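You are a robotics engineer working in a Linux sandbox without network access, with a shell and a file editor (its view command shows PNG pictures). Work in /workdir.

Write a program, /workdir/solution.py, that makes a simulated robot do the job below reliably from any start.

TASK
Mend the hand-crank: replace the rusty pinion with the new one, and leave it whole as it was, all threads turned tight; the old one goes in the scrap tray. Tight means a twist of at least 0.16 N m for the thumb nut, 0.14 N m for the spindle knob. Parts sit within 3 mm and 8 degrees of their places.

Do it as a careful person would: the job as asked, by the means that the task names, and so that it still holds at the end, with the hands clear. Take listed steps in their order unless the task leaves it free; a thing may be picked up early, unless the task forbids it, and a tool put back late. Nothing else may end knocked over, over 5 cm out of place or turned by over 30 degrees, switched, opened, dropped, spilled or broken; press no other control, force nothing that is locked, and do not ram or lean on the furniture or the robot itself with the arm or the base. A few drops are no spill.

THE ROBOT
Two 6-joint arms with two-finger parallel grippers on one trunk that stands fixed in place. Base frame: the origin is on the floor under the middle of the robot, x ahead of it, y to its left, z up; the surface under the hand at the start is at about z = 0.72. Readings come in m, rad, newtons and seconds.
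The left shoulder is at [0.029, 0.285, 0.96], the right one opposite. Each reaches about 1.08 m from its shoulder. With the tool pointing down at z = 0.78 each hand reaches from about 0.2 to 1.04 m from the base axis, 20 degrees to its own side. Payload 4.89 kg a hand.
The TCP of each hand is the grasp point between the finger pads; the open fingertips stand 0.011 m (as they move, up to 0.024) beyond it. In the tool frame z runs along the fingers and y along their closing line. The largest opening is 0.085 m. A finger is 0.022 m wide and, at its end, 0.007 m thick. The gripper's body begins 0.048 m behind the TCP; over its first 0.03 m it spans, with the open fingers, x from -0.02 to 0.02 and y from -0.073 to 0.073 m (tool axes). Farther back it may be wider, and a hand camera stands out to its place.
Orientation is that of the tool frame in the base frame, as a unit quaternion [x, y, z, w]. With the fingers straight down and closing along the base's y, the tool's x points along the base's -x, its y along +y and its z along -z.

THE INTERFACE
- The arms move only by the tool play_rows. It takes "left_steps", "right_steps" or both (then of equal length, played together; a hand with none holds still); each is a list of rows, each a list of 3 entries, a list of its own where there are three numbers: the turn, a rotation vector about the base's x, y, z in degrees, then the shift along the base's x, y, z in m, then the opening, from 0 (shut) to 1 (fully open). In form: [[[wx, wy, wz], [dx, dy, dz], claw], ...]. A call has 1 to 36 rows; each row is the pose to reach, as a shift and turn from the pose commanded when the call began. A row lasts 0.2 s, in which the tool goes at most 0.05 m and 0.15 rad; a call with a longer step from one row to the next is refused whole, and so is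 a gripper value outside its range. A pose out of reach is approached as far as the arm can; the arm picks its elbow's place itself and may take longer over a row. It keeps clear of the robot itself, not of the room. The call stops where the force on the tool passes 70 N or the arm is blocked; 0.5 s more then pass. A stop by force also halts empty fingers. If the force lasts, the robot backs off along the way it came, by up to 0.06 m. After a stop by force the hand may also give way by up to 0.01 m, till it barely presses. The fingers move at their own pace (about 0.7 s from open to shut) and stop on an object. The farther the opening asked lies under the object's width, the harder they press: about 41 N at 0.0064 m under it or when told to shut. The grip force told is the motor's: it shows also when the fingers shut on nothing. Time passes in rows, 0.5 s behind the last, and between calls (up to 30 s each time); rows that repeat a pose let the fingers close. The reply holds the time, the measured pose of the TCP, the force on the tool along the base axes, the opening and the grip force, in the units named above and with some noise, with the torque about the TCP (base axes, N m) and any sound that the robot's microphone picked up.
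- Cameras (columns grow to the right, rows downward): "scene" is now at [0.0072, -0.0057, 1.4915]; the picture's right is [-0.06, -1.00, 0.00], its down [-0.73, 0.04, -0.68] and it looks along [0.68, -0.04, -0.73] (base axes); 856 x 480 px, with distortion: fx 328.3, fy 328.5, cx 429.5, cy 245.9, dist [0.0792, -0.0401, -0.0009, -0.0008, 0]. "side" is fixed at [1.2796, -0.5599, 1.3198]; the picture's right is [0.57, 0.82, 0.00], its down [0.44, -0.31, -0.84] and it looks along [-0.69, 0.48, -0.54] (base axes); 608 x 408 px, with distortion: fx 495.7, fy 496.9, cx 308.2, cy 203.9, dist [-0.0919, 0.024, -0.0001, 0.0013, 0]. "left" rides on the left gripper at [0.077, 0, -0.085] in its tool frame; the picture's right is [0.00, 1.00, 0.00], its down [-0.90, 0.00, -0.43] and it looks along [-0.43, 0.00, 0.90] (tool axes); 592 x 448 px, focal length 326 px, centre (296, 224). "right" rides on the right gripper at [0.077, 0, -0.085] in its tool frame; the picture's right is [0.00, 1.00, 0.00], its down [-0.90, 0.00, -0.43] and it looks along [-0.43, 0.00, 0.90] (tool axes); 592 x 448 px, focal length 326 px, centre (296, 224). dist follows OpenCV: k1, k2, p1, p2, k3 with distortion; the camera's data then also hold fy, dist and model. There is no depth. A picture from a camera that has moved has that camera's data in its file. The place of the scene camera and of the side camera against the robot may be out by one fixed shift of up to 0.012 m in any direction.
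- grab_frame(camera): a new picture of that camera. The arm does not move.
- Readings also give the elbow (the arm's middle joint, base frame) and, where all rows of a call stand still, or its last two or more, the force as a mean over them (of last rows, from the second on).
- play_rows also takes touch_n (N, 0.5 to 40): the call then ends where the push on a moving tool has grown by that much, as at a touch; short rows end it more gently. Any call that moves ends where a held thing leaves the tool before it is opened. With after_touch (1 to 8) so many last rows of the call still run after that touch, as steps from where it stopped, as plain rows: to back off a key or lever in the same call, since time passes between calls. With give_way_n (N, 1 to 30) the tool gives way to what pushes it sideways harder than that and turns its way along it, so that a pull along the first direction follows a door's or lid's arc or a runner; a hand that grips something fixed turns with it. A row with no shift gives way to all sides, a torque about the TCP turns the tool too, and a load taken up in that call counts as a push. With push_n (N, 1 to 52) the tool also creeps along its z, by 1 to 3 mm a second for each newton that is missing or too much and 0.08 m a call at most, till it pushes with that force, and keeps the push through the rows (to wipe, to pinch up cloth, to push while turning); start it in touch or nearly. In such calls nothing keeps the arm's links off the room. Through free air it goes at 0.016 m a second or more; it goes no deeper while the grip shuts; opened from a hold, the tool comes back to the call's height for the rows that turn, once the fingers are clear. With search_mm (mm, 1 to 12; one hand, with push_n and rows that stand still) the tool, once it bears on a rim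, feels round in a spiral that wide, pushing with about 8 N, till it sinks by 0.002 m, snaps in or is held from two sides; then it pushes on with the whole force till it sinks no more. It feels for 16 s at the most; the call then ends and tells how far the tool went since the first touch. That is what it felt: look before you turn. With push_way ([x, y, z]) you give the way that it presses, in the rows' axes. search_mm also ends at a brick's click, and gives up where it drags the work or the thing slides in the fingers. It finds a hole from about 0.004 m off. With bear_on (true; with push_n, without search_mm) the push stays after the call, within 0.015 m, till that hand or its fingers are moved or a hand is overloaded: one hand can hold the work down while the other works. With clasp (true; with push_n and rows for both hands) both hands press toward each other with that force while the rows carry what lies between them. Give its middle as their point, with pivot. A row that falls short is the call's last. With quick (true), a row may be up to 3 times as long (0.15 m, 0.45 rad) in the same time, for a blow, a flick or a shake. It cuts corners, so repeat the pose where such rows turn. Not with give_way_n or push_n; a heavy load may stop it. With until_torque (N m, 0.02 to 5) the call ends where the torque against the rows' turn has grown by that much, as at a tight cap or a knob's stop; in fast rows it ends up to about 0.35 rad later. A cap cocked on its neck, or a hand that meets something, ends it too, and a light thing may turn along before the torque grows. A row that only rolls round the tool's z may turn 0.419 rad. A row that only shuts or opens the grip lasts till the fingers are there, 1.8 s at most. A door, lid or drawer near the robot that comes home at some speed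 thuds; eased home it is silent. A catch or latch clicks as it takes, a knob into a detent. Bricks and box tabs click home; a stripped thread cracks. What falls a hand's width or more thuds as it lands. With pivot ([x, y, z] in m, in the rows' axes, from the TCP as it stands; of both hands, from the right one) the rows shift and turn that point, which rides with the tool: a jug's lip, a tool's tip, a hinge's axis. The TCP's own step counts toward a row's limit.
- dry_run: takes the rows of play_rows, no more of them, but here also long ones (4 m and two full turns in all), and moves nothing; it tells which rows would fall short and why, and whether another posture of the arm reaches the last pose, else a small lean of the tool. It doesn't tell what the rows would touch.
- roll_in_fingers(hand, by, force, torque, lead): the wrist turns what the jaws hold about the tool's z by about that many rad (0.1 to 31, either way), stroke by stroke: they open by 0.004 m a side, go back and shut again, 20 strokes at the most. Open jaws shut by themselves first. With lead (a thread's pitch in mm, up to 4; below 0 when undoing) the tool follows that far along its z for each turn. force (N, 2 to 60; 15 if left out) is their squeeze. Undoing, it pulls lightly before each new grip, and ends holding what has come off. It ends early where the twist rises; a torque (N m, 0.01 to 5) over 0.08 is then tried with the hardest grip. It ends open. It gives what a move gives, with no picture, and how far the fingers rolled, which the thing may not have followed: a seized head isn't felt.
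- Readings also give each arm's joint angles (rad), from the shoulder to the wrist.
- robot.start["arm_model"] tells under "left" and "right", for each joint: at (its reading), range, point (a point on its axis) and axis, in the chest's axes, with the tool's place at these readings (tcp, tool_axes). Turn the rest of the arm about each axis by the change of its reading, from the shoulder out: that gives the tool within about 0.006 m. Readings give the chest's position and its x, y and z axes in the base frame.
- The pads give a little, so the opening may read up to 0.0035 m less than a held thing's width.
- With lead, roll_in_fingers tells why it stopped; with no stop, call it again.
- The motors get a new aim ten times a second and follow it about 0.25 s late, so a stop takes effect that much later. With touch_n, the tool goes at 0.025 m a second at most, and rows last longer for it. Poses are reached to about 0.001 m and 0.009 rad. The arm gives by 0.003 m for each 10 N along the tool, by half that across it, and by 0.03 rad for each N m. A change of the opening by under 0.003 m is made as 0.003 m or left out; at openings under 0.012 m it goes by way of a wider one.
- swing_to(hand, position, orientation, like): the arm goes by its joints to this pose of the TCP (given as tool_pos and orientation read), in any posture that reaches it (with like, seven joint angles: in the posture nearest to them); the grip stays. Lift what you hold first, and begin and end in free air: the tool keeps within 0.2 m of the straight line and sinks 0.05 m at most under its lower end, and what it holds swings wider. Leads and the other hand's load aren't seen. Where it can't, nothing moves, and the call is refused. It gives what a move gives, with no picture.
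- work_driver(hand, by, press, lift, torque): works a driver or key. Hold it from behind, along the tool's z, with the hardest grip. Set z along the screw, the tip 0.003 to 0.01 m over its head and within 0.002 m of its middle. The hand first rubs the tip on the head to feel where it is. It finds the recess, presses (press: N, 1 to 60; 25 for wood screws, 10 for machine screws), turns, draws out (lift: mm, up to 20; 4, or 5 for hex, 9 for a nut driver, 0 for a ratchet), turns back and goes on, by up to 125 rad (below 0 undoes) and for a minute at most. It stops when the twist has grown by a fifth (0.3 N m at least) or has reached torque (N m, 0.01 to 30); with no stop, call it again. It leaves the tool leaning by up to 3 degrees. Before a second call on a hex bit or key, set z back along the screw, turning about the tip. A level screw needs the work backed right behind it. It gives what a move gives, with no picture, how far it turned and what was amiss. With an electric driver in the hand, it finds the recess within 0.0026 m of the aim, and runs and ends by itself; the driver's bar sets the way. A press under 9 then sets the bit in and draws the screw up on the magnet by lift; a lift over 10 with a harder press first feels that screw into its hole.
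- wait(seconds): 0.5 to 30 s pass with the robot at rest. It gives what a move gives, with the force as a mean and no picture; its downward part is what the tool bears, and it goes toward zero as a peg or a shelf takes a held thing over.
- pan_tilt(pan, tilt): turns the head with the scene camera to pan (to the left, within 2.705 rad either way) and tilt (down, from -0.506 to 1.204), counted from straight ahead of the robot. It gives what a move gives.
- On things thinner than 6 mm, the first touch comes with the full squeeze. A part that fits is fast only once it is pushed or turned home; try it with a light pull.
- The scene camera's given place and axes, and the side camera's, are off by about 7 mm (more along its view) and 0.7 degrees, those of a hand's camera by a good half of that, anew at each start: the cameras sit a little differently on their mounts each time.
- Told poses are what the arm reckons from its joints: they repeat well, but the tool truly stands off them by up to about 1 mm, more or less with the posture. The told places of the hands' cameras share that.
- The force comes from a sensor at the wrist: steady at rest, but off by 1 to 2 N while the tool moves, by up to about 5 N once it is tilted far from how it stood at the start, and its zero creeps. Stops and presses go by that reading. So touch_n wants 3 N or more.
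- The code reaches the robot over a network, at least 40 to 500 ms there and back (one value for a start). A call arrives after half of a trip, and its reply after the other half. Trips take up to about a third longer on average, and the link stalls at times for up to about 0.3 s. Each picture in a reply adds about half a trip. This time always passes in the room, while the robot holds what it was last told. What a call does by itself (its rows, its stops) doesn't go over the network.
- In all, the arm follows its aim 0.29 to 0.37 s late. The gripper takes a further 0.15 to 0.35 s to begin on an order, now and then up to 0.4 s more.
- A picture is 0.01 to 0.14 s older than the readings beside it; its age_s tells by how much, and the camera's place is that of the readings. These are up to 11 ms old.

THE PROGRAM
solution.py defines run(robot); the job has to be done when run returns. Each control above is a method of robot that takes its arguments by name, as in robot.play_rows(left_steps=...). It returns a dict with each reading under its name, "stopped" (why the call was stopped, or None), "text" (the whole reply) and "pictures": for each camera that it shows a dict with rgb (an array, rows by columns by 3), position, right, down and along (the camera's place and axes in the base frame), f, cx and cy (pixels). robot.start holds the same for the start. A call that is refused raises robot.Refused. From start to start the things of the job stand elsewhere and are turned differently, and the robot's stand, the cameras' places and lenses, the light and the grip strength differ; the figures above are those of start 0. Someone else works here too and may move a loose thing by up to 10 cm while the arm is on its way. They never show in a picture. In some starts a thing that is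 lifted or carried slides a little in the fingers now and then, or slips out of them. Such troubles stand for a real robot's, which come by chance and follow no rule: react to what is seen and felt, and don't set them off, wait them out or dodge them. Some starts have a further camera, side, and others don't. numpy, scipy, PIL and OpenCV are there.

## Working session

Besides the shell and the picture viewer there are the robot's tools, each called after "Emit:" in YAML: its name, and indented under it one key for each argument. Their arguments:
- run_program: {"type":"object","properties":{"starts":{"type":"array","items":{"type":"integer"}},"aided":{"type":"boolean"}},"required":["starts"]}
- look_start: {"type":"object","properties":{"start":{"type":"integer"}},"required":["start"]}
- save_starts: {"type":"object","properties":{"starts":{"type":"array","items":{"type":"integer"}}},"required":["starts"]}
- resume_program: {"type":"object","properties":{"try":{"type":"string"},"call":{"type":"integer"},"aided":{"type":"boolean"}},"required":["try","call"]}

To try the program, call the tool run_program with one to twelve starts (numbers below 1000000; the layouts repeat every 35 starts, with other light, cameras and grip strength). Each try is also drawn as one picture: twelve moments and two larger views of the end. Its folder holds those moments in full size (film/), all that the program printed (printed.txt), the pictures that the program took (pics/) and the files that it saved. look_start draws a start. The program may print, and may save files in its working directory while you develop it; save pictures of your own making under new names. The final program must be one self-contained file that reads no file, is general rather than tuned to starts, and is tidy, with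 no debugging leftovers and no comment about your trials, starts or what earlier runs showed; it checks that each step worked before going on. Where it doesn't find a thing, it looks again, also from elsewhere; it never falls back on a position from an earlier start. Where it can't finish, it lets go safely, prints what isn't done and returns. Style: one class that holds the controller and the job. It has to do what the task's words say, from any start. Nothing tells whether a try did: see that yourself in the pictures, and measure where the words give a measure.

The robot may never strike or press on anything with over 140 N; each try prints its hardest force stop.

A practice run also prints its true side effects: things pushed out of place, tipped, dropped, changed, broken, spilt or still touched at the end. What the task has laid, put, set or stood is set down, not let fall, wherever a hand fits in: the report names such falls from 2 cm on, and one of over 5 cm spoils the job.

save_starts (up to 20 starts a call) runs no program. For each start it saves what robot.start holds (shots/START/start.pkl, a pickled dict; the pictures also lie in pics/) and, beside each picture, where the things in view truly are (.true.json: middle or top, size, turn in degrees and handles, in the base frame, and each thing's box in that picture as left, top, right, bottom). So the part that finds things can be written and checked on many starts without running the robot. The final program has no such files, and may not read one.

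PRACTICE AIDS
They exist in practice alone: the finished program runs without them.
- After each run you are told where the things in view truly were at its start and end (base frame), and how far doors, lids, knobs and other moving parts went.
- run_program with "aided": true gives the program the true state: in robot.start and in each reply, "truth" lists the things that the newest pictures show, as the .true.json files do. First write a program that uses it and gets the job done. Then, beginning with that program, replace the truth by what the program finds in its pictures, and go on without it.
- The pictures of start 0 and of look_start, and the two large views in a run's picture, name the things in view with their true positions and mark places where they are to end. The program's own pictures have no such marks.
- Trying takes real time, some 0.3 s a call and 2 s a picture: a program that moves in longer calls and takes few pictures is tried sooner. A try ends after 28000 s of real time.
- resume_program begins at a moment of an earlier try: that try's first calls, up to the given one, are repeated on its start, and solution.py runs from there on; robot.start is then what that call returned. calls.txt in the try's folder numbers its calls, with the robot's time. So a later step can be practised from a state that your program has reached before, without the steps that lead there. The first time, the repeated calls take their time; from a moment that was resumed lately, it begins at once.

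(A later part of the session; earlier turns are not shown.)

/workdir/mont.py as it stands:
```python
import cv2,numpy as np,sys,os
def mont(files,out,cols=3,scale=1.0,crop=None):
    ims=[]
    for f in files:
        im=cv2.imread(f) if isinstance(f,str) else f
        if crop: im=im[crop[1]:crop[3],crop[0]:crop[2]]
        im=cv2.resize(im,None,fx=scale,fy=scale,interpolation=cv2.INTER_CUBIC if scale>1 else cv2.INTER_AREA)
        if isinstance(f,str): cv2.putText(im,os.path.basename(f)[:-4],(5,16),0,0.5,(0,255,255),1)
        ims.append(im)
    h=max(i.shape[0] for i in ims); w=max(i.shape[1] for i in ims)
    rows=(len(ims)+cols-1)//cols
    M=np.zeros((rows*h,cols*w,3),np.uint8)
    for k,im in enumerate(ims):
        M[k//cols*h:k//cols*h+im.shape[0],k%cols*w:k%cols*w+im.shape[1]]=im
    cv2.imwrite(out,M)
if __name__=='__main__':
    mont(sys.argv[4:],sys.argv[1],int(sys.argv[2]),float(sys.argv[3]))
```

View /workdir/m0.png

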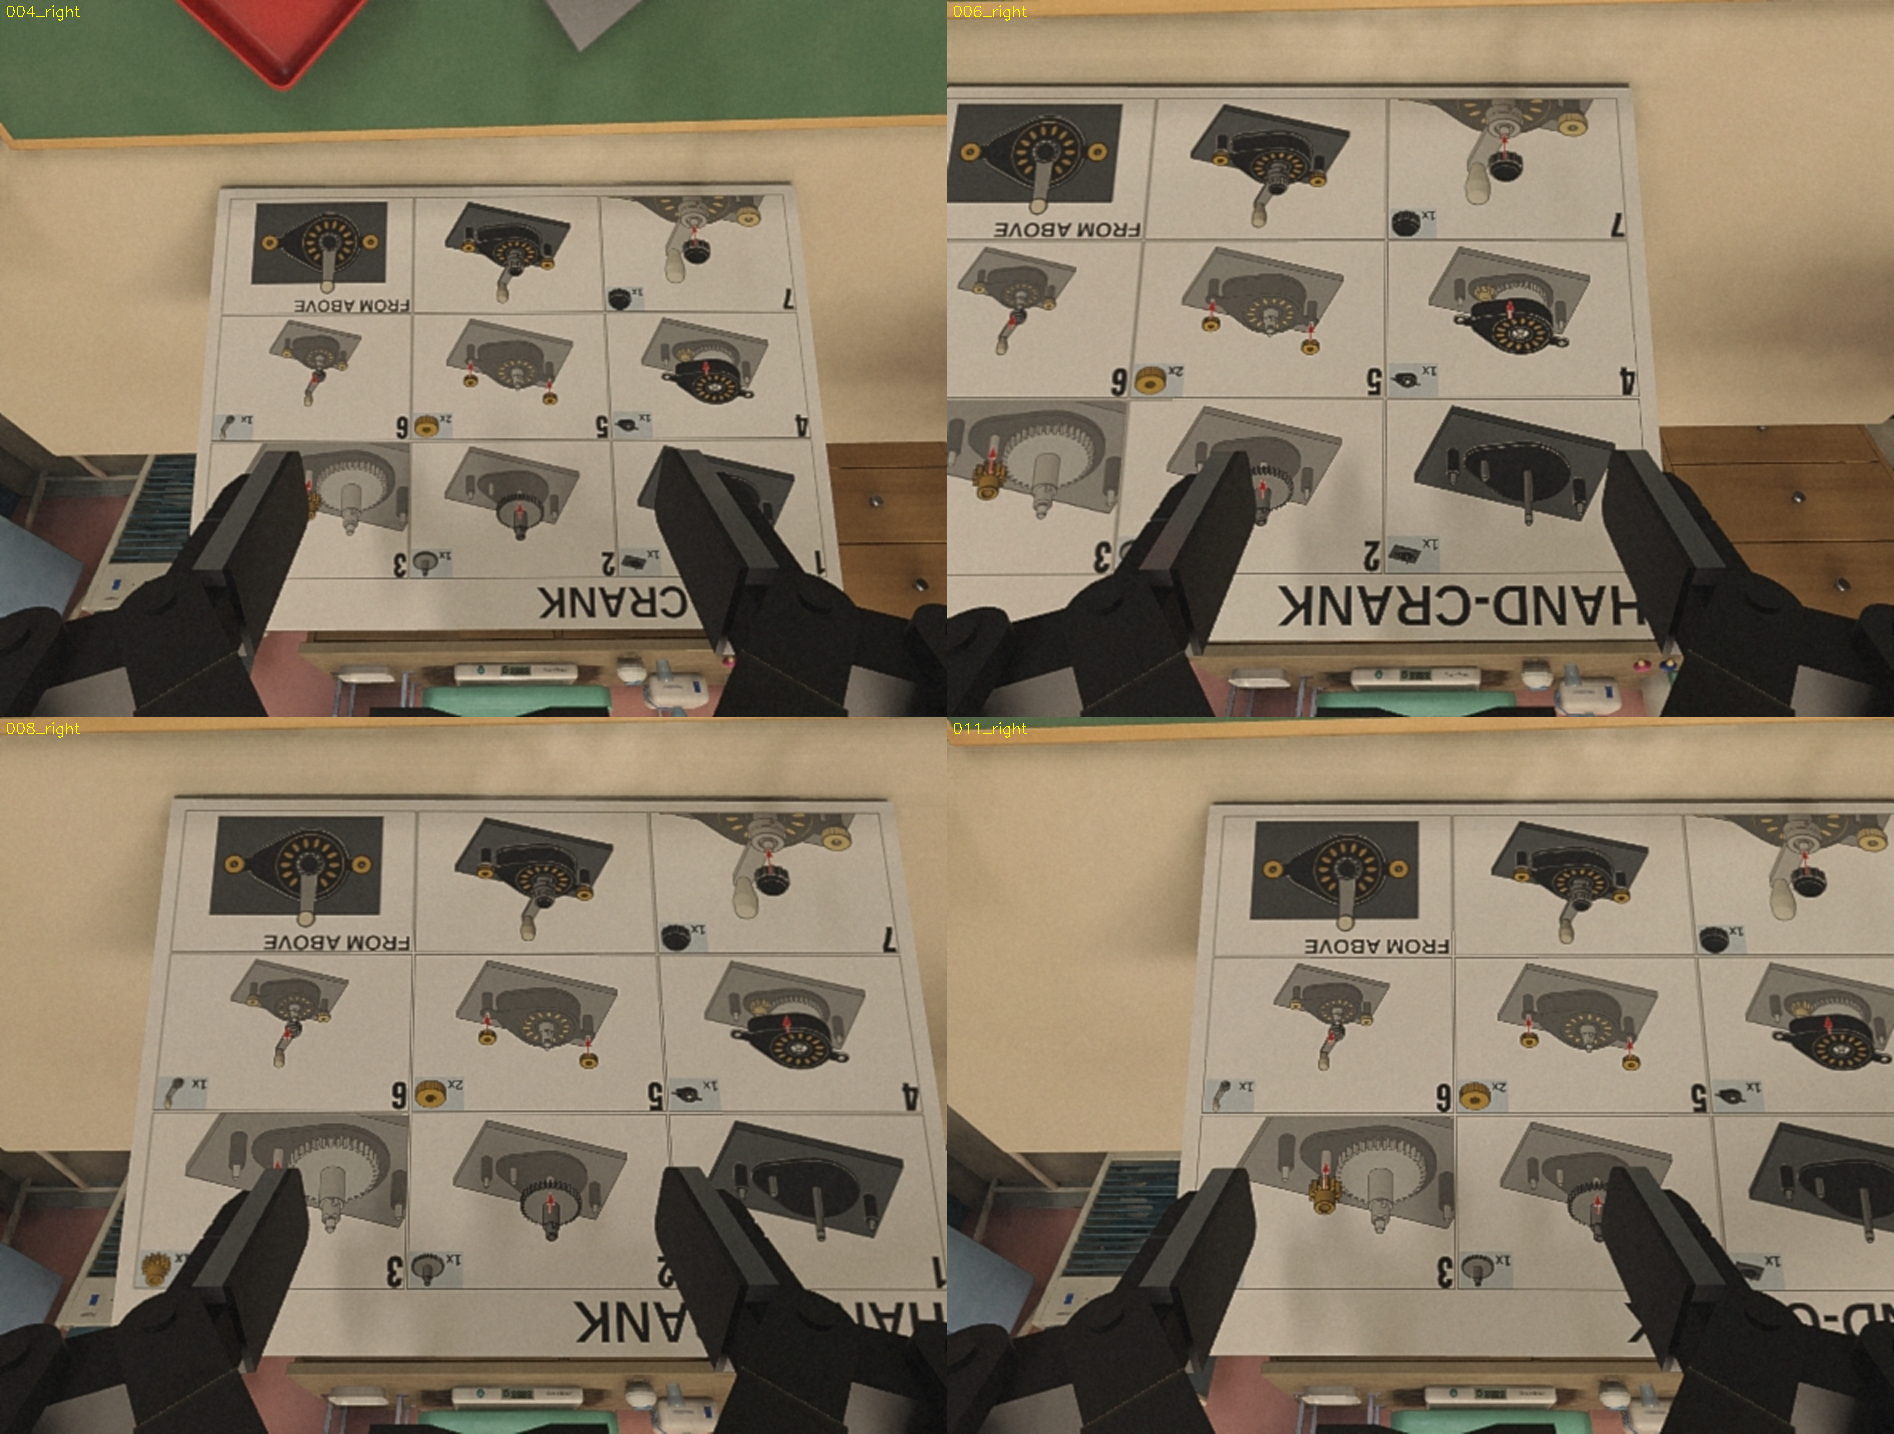

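View /workdir/m1.png

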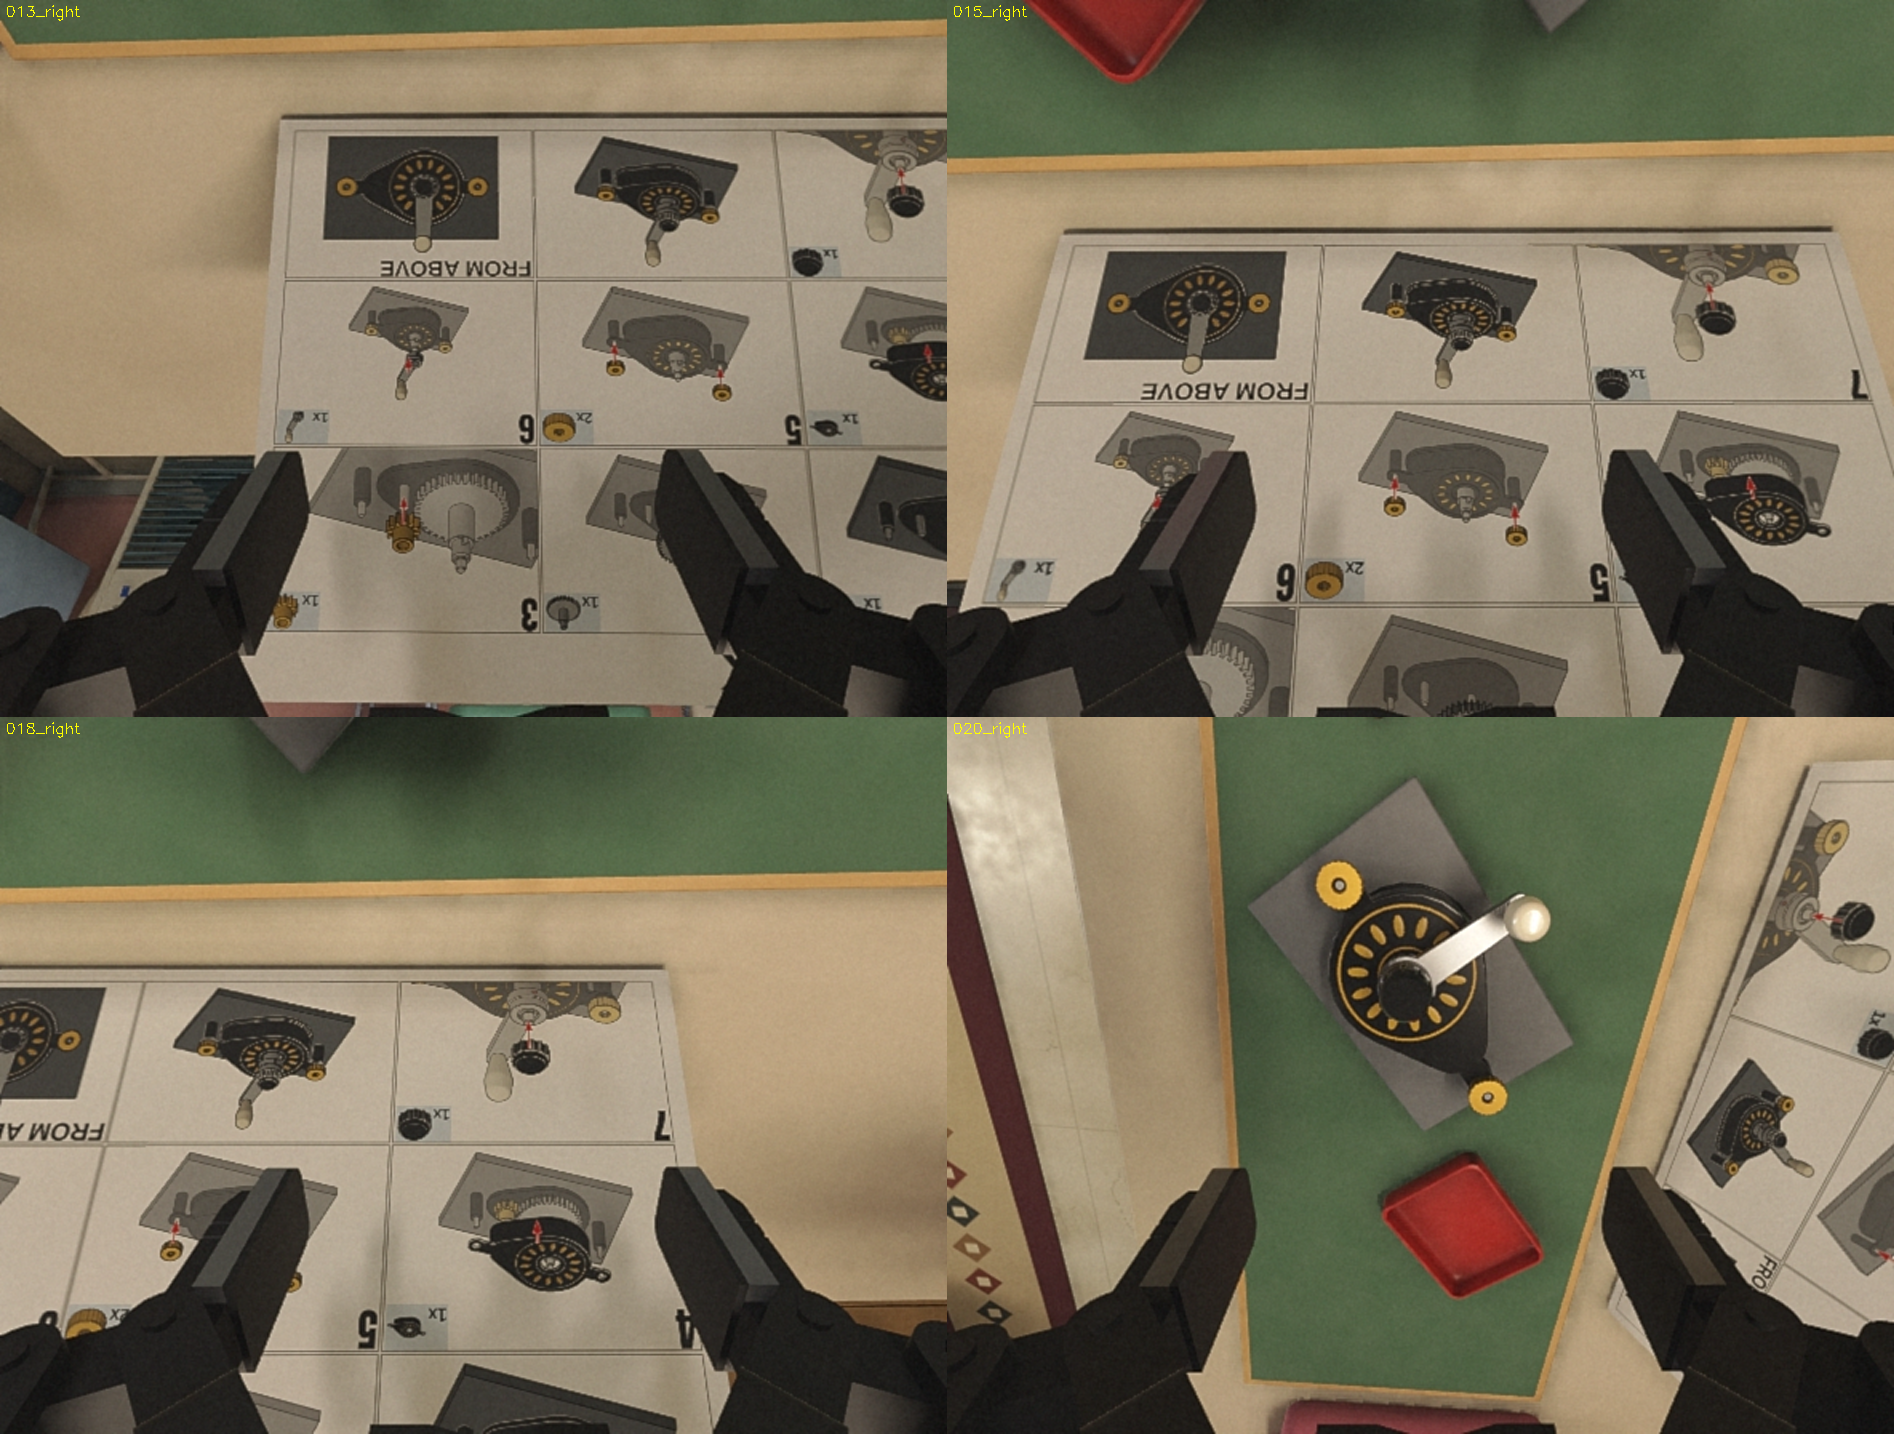

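View /workdir/m2.png

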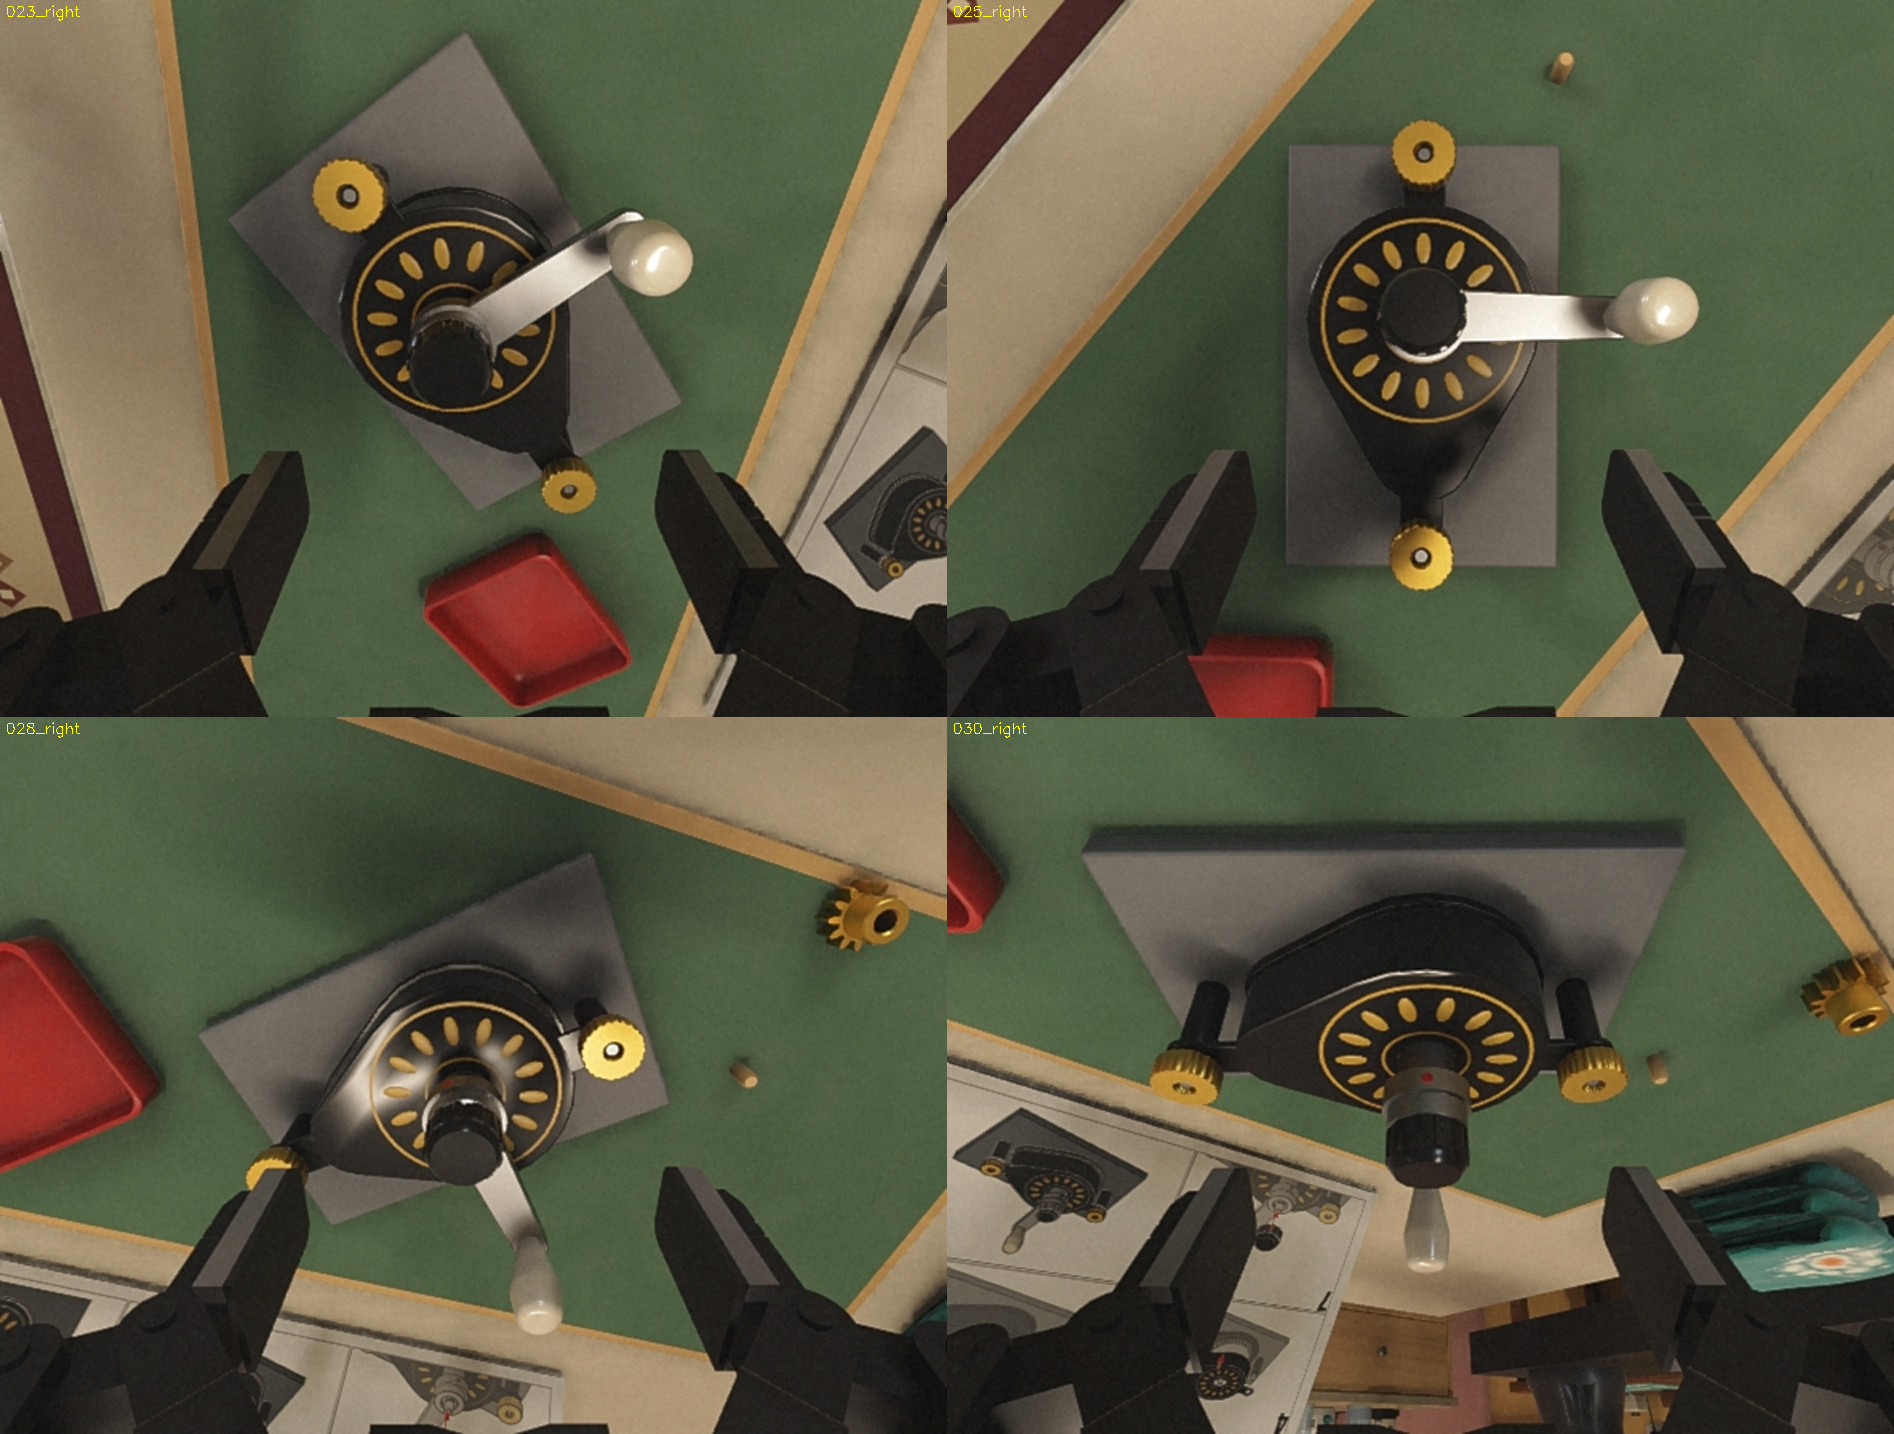

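View /workdir/m3.png

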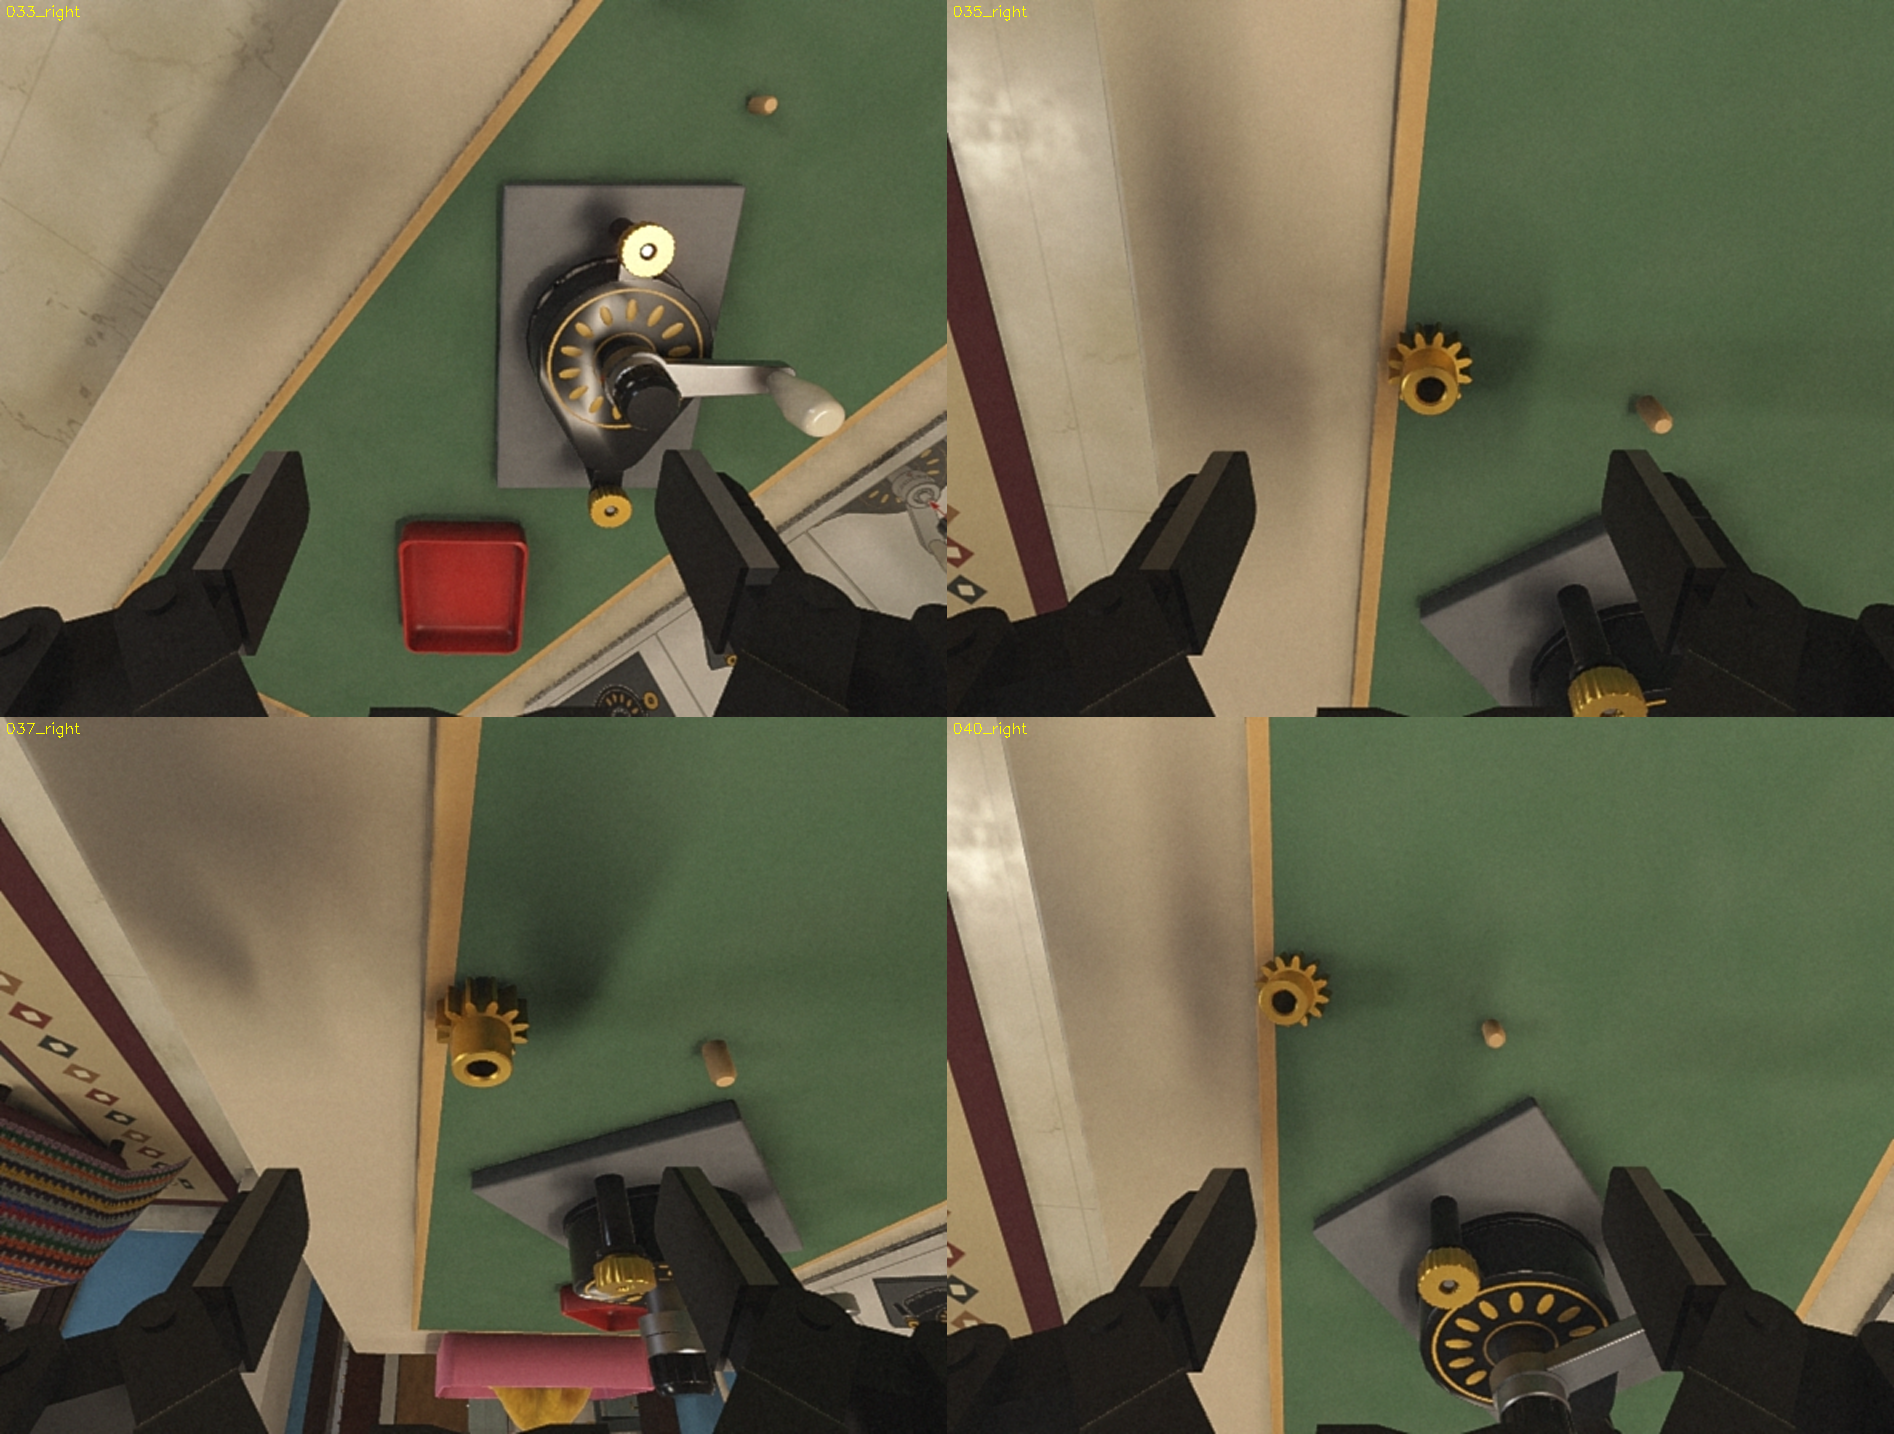

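```bash
cd /workdir; cat > truth.py <<'E'
import json,glob,pickle,numpy as np
def load(s):
    T={}
    for f in sorted(glob.glob(f'/workdir/shots/{s}/pics/*.true.json')):
        for t in json.load(open(f))['things']:
            n=t['name']
            if 'top' in t: n+=' top'
            if n in T and 'size' in T[n]: continue
            T[n]=t
    return T
E
python3 - <<'E'
from truth import *
B={'L':np.array([.06,.42]),'R':np.array([.06,-.42])}
for s in range(35):
    T=load(s)
    for k,v in load(s+35).items() if s<5 else []: T.setdefault(k,v)
    p=T['crank back plate']; c=np.array(p['centre'][:2]); a=np.radians(p['yaw']); u=np.array([np.cos(a),np.sin(a)])
    pts={'n0':c-.071*u,'sp':c-.013*u,'pi':c+.035*u,'n1':c+.071*u,'new':np.array(T['new pinion']['centre'][:2]),'tray':np.array(T['scrap tray top']['top'][:2])}
    print('%2d'%s,'c(%.2f %.2f) y%4d tray(%.2f %.2f)'%(*c,p['yaw'],*pts['tray']),' | '.join(h+' '+' '.join('%s %.3f%s'%(k,np.linalg.norm(v-B[h]),'*' if np.linalg.norm(v-B[h])>.912 else ' ') for k,v in pts.items() if k!='pi') for h in B))
E
```

```text
 0 c(0.71 -0.10) y  34 tray(0.91 -0.07) L n0 0.815  sp 0.830  n1 0.857  new 0.790  tray 0.977* | R n0 0.653  sp 0.711  n1 0.794  new 0.538  tray 0.916*
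 1 c(0.68 -0.14) y   0 tray(0.87 -0.08) L n0 0.777  sp 0.819  n1 0.882  new 0.766  tray 0.948* | R n0 0.614  sp 0.666  n1 0.743  new 0.500  tray 0.878 
 2 c(0.82 0.03) y   0 tray(1.02 0.03) L n0 0.796  sp 0.847  n1 0.922* new 0.782  tray 1.040* | R n0 0.826  sp 0.875  n1 0.948* new 0.702  tray 1.060*
 3 c(0.69 -0.01) y  18 tray(0.96 -0.08) L n0 0.720  sp 0.753  n1 0.806  new 0.698  tray 1.026* | R n0 0.682  sp 0.737  n1 0.819  new 0.600  tray 0.958*
 4 c(0.83 -0.03) y -99 tray(0.81 -0.20) L n0 0.865  sp 0.884  n1 0.917* new 0.737  tray 0.972* | R n0 0.903  sp 0.867  n1 0.819  new 0.953* tray 0.775 
 5 c(0.83 0.12) y  -4 tray(1.01 0.05) L n0 0.761  sp 0.816  n1 0.896  new 0.666  tray 1.020* | R n0 0.886  sp 0.930* n1 0.996* new 0.722  tray 1.061*
 6 c(0.82 -0.06) y -20 tray(1.00 -0.08) L n0 0.829  sp 0.886  n1 0.968* new 0.845  tray 1.067* | R n0 0.796  sp 0.835  n1 0.896  new 0.672  tray 1.000*
 7 c(0.73 -0.10) y  19 tray(0.97 -0.20) L n0 0.813  sp 0.843  n1 0.891  new 0.846  tray 1.105* | R n0 0.675  sp 0.733  n1 0.816  new 0.561  tray 0.941*
 8 c(0.76 -0.06) y  -1 tray(0.98 -0.12) L n0 0.794  sp 0.841  n1 0.912  new 0.829  tray 1.072* | R n0 0.724  sp 0.775  n1 0.850  new 0.652  tray 0.969*
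 9 c(0.81 -0.07) y -26 tray(0.98 -0.11) L n0 0.822  sp 0.880  n1 0.963* new 0.763  tray 1.068* | R n0 0.780  sp 0.814  n1 0.869  new 0.673  tray 0.974*
10 c(0.85 0.18) y -23 tray(1.06 0.11) L n0 0.757  sp 0.814  n1 0.898  new 0.730  tray 1.049* | R n0 0.961* sp 0.988* n1 1.031* new 0.804  tray 1.133*
11 c(0.76 0.05) y -41 tray(0.73 -0.19) L n0 0.726  sp 0.782  n1 0.864  new 0.616  tray 0.904  | R n0 0.829  sp 0.842  n1 0.867  new 0.856  tray 0.704 
12 c(0.85 0.07) y   9 tray(1.02 -0.02) L n0 0.804  sp 0.852  n1 0.923* new 0.794  tray 1.060* | R n0 0.860  sp 0.914* n1 0.991* new 0.685  tray 1.041*
13 c(0.71 0.06) y -79 tray(0.70 -0.18) L n0 0.699  sp 0.735  n1 0.791  new 0.586  tray 0.877  | R n0 0.837  sp 0.810  n1 0.776  new 0.839  tray 0.678 
14 c(0.74 -0.19) y  30 tray(0.92 -0.20) L n0 0.893  sp 0.909  n1 0.937* new 0.848  tray 1.064* | R n0 0.646  sp 0.703  n1 0.785  new 0.564  tray 0.890 
15 c(0.80 0.16) y   7 tray(0.97 0.18) L n0 0.718  sp 0.769  n1 0.845  new 0.733  tray 0.941* | R n0 0.874  sp 0.923* n1 0.996* new 0.726  tray 1.088*
16 c(0.82 0.10) y -76 tray(0.75 -0.14) L n0 0.780  sp 0.812  n1 0.864  new 0.702  tray 0.890  | R n0 0.949* sp 0.926* n1 0.899  new 0.845  tray 0.741 
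17 c(0.75 -0.06) y  40 tray(0.94 0.05) L n0 0.823  sp 0.836  n1 0.861  new 0.816  tray 0.959* | R n0 0.713  sp 0.770  n1 0.852  new 0.584  tray 0.999*
18 c(0.71 -0.06) y  37 tray(0.91 -0.07) L n0 0.791  sp 0.805  n1 0.831  new 0.734  tray 0.980* | R n0 0.670  sp 0.727  n1 0.810  new 0.587  tray 0.915*
19 c(0.83 0.07) y -97 tray(0.81 -0.14) L n0 0.824  sp 0.838  n1 0.866  new 0.713  tray 0.931* | R n0 0.956* sp 0.918* n1 0.866  new 0.839  tray 0.798 
20 c(0.78 -0.07) y  -6 tray(0.97 -0.09) L n0 0.815  sp 0.865  n1 0.940* new 0.766  tray 1.045* | R n0 0.743  sp 0.791  n1 0.864  new 0.595  tray 0.974*
21 c(0.74 0.01) y  18 tray(0.94 0.02) L n0 0.751  sp 0.787  n1 0.844  new 0.793  tray 0.965* | R n0 0.736  sp 0.792  n1 0.874  new 0.572  tray 0.985*
22 c(0.72 0.05) y -83 tray(0.66 -0.17) L n0 0.717  sp 0.749  n1 0.800  new 0.572  tray 0.839  | R n0 0.850  sp 0.821  n1 0.783  new 0.799  tray 0.647 
23 c(0.82 0.02) y   5 tray(1.01 0.02) L n0 0.800  sp 0.848  n1 0.919* new 0.877  tray 1.034* | R n0 0.813  sp 0.865  n1 0.941* new 0.649  tray 1.047*
24 c(0.83 -0.10) y   7 tray(1.03 -0.12) L n0 0.874  sp 0.917* n1 0.981* new 0.822  tray 1.111* | R n0 0.762  sp 0.817  n1 0.898  new 0.614  tray 1.015*
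25 c(0.77 -0.03) y   2 tray(0.96 0.02) L n0 0.780  sp 0.827  n1 0.897  new 0.796  tray 0.987* | R n0 0.745  sp 0.796  n1 0.872  new 0.648  tray 1.004*
26 c(0.65 0.06) y -85 tray(0.67 -0.21) L n0 0.648  sp 0.680  n1 0.732  new 0.618  tray 0.881  | R n0 0.802  sp 0.767  n1 0.722  new 0.851  tray 0.648 
27 c(0.81 0.03) y -10 tray(1.00 -0.04) L n0 0.775  sp 0.830  n1 0.911  new 0.792  tray 1.041* | R n0 0.818  sp 0.860  n1 0.925* new 0.646  tray 1.012*
28 c(0.79 -0.10) y  17 tray(0.96 -0.21) L n0 0.850  sp 0.884  n1 0.937* new 0.771  tray 1.104* | R n0 0.726  sp 0.783  n1 0.866  new 0.599  tray 0.928*
29 c(0.59 -0.08) y  -4 tray(0.80 -0.05) L n0 0.678  sp 0.721  n1 0.787  new 0.917* tray 0.880  | R n0 0.572  sp 0.617  n1 0.686  new 0.757  tray 0.830 
30 c(0.75 -0.09) y -15 tray(0.95 -0.05) L n0 0.793  sp 0.846  n1 0.925* new 0.782  tray 1.007* | R n0 0.709  sp 0.752  n1 0.817  new 0.588  tray 0.967*
31 c(0.79 -0.02) y -18 tray(0.99 -0.07) L n0 0.782  sp 0.838  n1 0.920* new 0.825  tray 1.051* | R n0 0.785  sp 0.823  n1 0.882  new 0.656  tray 0.992*
32 c(0.81 0.10) y -86 tray(0.74 -0.14) L n0 0.791  sp 0.815  n1 0.856  new 0.624  tray 0.885  | R n0 0.952* sp 0.920* n1 0.880  new 0.786  tray 0.738 
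33 c(0.68 -0.08) y -27 tray(0.92 -0.20) L n0 0.726  sp 0.783  n1 0.865  new 0.814  tray 1.059* | R n0 0.669  sp 0.699  n1 0.748  new 0.522  tray 0.889 
34 c(0.73 -0.04) y  41 tray(0.94 -0.10) L n0 0.795  sp 0.807  n1 0.831  new 0.768  tray 1.023* | R n0 0.703  sp 0.759  n1 0.842  new 0.566  tray 0.939*
```

```bash
cd /workdir; mkdir -p dev; cat > dev/base.py <<'E'
import numpy as np, cv2, json
from scipy.spatial.transform import Rotation as Rot
R0=np.diag([-1.,1,-1])
CAM=np.array([0.077,0,-0.085])
def rz(a): return Rot.from_euler('z',a,degrees=True).as_matrix()
def down(yaw,pitch=0): return rz(yaw)@Rot.from_euler('y',-pitch,degrees=True).as_matrix()@R0
class Dev:
    def __init__(s,robot,h='right'):
        s.robot=robot; s.r=robot.start; s.h=h; s.claw={k:min(1,s.r[k+'_finger_gap']/0.085) for k in('left','right')} if 'left_finger_gap' in s.r else {'left':1,'right':1}
        s.truth=robot.start.get('truth')
        if 'left_tool_pos' not in s.r: s.r=robot.wait(seconds=0.5)
    def pose(s): return np.array(s.r[s.h+'_tool_pos']),Rot.from_quat(s.r[s.h+'_orientation']).as_matrix()
    def log(s,tag):
        r=s.r;h=s.h;p,R=s.pose()
        yaw=np.degrees(np.arctan2(-R[1,0],-R[0,0]))
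        extra=[l for l in r['text'].split('\n') if not l.startswith(('left_','right_','clock','chest','head','left joints','right joints'))]
        print('%-10s t%.0f p%s yaw%.1f F%s T%s gap%.4f g%.0f'%(tag,r['clock'],np.round(p,4),yaw,r[h+'_contact_force'],r[h+'_torque'],r[h+'_finger_gap'],r[h+'_grasp_force']),r['stopped'] or '',' / '.join(extra))
    def rows(s,rows,tag='rows',**k):
        s.r=s.robot.play_rows(**{s.h+'_steps':rows},**k); s.claw[s.h]=rows[-1][2]; s.log(tag); return s.r
    def move(s,p=None,R=None,gap=None,step=0.045,hold=1,tag='move',**k):
        p0,Ra=s.pose()
        if R is None: R=Ra
        if p is None: p=p0
        claw=s.claw[s.h] if gap is None else gap/0.085
        rv=Rot.from_matrix(R@Ra.T).as_rotvec(); d=np.array(p)-p0
        n=int(max(np.linalg.norm(d)/step,np.linalg.norm(rv)/0.14))+1
        rows=[[list(np.degrees(rv)*i/n),list(d*i/n),claw] for i in range(1,n+1)]
        rows+=[rows[-1]]*hold
        return s.rows(rows,tag,**k)
    def rel(s,d,turn=0,n=None,step=0.01,hold=0,tag='rel',**k):
        d=np.array(d,float); n=n or int(max(np.linalg.norm(d)/step,abs(turn)/8))+1
        rows=[[[0,0,turn*i/n],list(d*i/n),s.claw[s.h]] for i in range(1,n+1)]
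        return s.rows(rows+[rows[-1]]*hold,tag,**k)
    def grip(s,gap): return s.rows([[[0,0,0],[0,0,0],gap/0.085]],'grip')
    def shot(s,c=None):
        r=s.robot.grab_frame(camera=c or s.h); s.truth=r.get('truth'); return r
    def show(s,*names):
        for t in s.truth or []:
            if any(n in t['name'] for n in names): print('    ',json.dumps(t))
    def look(s,campos,yaw,pitch=0):
        R=down(yaw,pitch); s.move(np.array(campos)-R@CAM,R); return s.shot()
    def roll(s,**k):
        s.r=s.robot.roll_in_fingers(hand=s.h,**k); s.log('roll'); return s.r
    def call(s,name,**k):
        s.r=getattr(s.robot,name)(**k); s.log(name); return s.r
C=np.array([0.710,-0.1015,0]); YAW=34.0
def P(x,y,z): return C+rz(YAW)@np.array([x,y,z])
E
cat > dev/e1.py <<'E'
def run(robot):
    d=Dev(robot,'left'); d.move([0.45,0.4,1.1],down(0)); d.h='right'
    d.move(P(-0.013,0,0.90),down(YAW),gap=0.045)
    d.move(P(-0.013,0,0.827),down(YAW),step=0.02)
    d.move(P(-0.013,0,0.827),down(YAW))
    d.shot(); d.shot('side')
    d.grip(0.026); d.shot(); d.show('knob','plate','arm')
    for i in range(3):
        d.roll(by=-6.3,lead=-1.0,force=30,torque=0.5)
        d.shot(); d.show('knob','plate','arm','gear')
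        if d.r['right_grasp_force']>5: break
    d.shot('side')
E
cat dev/base.py dev/e1.py > solution.py
```

```text
(no output)
```

Emit:
run_program:
  starts: [0]
  aided: true

```text
start 0: the program ran to its end; ended at 128 s after 15 calls; force stops 0; side effects: none; picture: runs/004_start0/film.png
truly, at the start (base frame, m): crank back plate middle [0.71, -0.102, 0.769], turned 34.0 degrees; large gear middle [0.699, -0.109, 0.772], turned 34.0 degrees; new pinion middle [0.551, -0.199, 0.738], turned 106.0 degrees; gear cover middle [0.71, -0.102, 0.758], turned 34.0 degrees; crank arm middle [0.682, -0.084, 0.807], turned 34.0 degrees; thumb nut middle [0.651, -0.141, 0.778], turned 34.0 degrees; thumb nut middle [0.769, -0.062, 0.778], turned 34.0 degrees; spindle knob middle [0.699, -0.109, 0.809], turned 34.0 degrees; scrap tray top [0.906, -0.069, 0.731], turned 33.0 degrees; crank leaflet middle [0.814, 0.183, 0.853], turned -7.0 degrees; green felt board middle [0.773, -0.094, 0.73], turned -6.0 degrees; scrap tray middle [0.906, -0.069, 0.738], turned 33.0 degrees; teal pile middle [0.31, -0.023, 0.77], turned -6.0 degrees
truly, at the end (base frame, m): crank back plate middle [0.71, -0.102, 0.769], turned 34.0 degrees; large gear middle [0.699, -0.109, 0.772], turned 34.0 degrees; new pinion middle [0.551, -0.199, 0.738], turned 106.0 degrees; gear cover middle [0.71, -0.102, 0.758], turned 34.0 degrees; crank arm middle [0.682, -0.083, 0.805], turned 34.0 degrees; thumb nut middle [0.651, -0.141, 0.778], turned 34.0 degrees; thumb nut middle [0.769, -0.062, 0.778], turned 34.0 degrees; spindle knob middle [0.699, -0.109, 0.813], turned 36.0 degrees; scrap tray top [0.906, -0.069, 0.731], turned 33.0 degrees; green felt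 board middle [0.773, -0.094, 0.73], turned -6.0 degrees; scrap tray middle [0.906, -0.069, 0.738], turned 33.0 degrees; crank leaflet middle [0.814, 0.183, 0.853], turned -7.0 degrees; teal pile middle [0.31, -0.023, 0.77], turned -6.0 degrees; folded baby t-shirt middle [0.312, -0.016, 0.75], turned -5.0 degrees; folded baby t-shirt middle [0.31, -0.02, 0.73], turned -7.0 degrees
rokes: 4
     {"name": "crank back plate", "centre": [0.71, -0.102, 0.769], "size": [0.186, 0.12, 0.084], "yaw": 34.0, "tilt": 0, "foot_top_z": [0.727, 0.811]}
     {"name": "large gear", "centre": [0.699, -0.109, 0.772], "size": [0.075, 0.075, 0.058], "yaw": 34.0, "tilt": 0, "foot_top_z": [0.743, 0.801]}
     {"name": "gear cover", "centre": [0.71, -0.102, 0.758], "size": [0.162, 0.088, 0.029], "yaw": 34.0, "tilt": 0, "foot_top_z": [0.743, 0.772]}
     {"name": "crank arm", "centre": [0.682, -0.084, 0.806], "size": [0.031, 0.09, 0.044], "yaw": 36.0, "tilt": 4, "foot_top_z": [0.781, 0.832]}
     {"name": "spindle knob", "centre": [0.699, -0.109, 0.811], "size": [0.028, 0.028, 0.015], "yaw": 35.0, "tilt": 0, "foot_top_z": [0.803, 0.818]}
roll       t88 p[ 0.6993 -0.1088  0.8304] yaw35.5 F[0.5, 0.5, -0.2] T[-0.08, 0.05, 0.01] gap0.0421 g0  fingers rolled: -6.301 / strokes: 4
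     {"name": "crank back plate", "centre": [0.71, -0.102, 0.769], "size": [0.186, 0.12, 0.084], "yaw": 34.0, "tilt": 0, "foot_top_z": [0.727, 0.811]}
     {"name": "large gear", "centre": [0.699, -0.109, 0.772], "size": [0.075, 0.075, 0.058], "yaw": 34.0, "tilt": 0, "foot_top_z": [0.743, 0.801]}
     {"name": "gear cover", "centre": [0.71, -0.102, 0.758], "size": [0.162, 0.088, 0.029], "yaw": 34.0, "tilt": 0, "foot_top_z": [0.743, 0.772]}
     {"name": "crank arm", "centre": [0.681, -0.084, 0.806], "size": [0.031, 0.09, 0.044], "yaw": 36.0, "tilt": 6, "foot_top_z": [0.779, 0.832]}
     {"name": "spindle knob", "centre": [0.699, -0.109, 0.812], "size": [0.028, 0.028, 0.015], "yaw": 36.0, "tilt": 0, "foot_top_z": [0.804, 0.819]}
roll       t128 p[ 0.699  -0.1088  0.8319] yaw36.2 F[0.3, 0.7, 0.1] T[-0.1, 0.04, 0.01] gap0.0421 g0  fingers rolled: -6.301 / strokes: 4
     {"name": "crank back plate", "centre": [0.71, -0.102, 0.769], "size": [0.186, 0.12, 0.084], "yaw": 34.0, "tilt": 0, "foot_top_z": [0.727, 0.811]}
     {"name": "large gear", "centre": [0.699, -0.109, 0.772], "size": [0.075, 0.075, 0.058], "yaw": 34.0, "tilt": 0, "foot_top_z": [0.743, 0.801]}
     {"name": "gear cover", "centre": [0.71, -0.102, 0.758], "size": [0.162, 0.088, 0.029], "yaw": 34.0, "tilt": 0, "foot_top_z": [0.743, 0.772]}
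     {"name": "crank arm", "centre": [0.682, -0.083, 0.805], "size": [0.031, 0.09, 0.044], "yaw": 34.0, "tilt": 6, "foot_top_z": [0.779, 0.832]}
     {"name": "spindle knob", "centre": [0.699, -0.109, 0.813], "size": [0.028, 0.028, 0.015], "yaw": 36.0, "tilt": 0, "foot_top_z": [0.806, 0.821]}
```

```bash
cd /workdir; grep -v '^  ' runs/004_start0/printed.txt | cut -c1-220; ls runs/004_start0/pics | tr '\n' ' '; P=runs/004_start0/pics; python3 mont.py m0.png 3 1.0 $(ls $P/*.png | tail -n +5 | head -6)
```

```text
move       t3 p[0.4498 0.3997 1.0995] yaw0.1 F[0.0, 0.1, -0.3] T[-0.03, -0.01, 0.0] gap0.0850 g0  
move       t5 p[ 0.6991 -0.1091  0.8997] yaw34.1 F[0.4, 0.0, -0.2] T[0.01, 0.06, 0.0] gap0.0452 g0  
move       t7 p[ 0.6991 -0.109   0.8274] yaw34.1 F[0.1, 0.2, 0.1] T[-0.02, 0.0, 0.0] gap0.0452 g0  
move       t8 p[ 0.6991 -0.109   0.8273] yaw34.1 F[0.1, 0.4, 0.0] T[-0.05, 0.0, -0.01] gap0.0452 g0  
grip       t10 p[ 0.6998 -0.1089  0.8265] yaw33.6 F[0.3, 0.2, 0.3] T[-0.07, 0.02, 0.0] gap0.0281 g19  
roll       t49 p[ 0.6996 -0.1089  0.8278] yaw34.6 F[0.0, 0.4, -0.2] T[-0.06, -0.02, -0.01] gap0.0421 g0  fingers rolled: -6.301 / strokes: 4
roll       t88 p[ 0.6993 -0.1088  0.8304] yaw35.5 F[0.5, 0.5, -0.2] T[-0.08, 0.05, 0.01] gap0.0421 g0  fingers rolled: -6.301 / strokes: 4
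roll       t128 p[ 0.699  -0.1088  0.8319] yaw36.2 F[0.3, 0.7, 0.1] T[-0.1, 0.04, 0.01] gap0.0421 g0  fingers rolled: -6.301 / strokes: 4
000_left.json 000_left.png 000_right.json 000_right.png 000_scene.json 000_scene.png 000_side.json 000_side.png 006_right.json 006_right.png 007_side.json 007_side.png 010_right.json 010_right.png 013_right.json 013_right.png 016_right.json 016_right.png 019_right.json 019_right.png 020_side.json 020_side.png 
```

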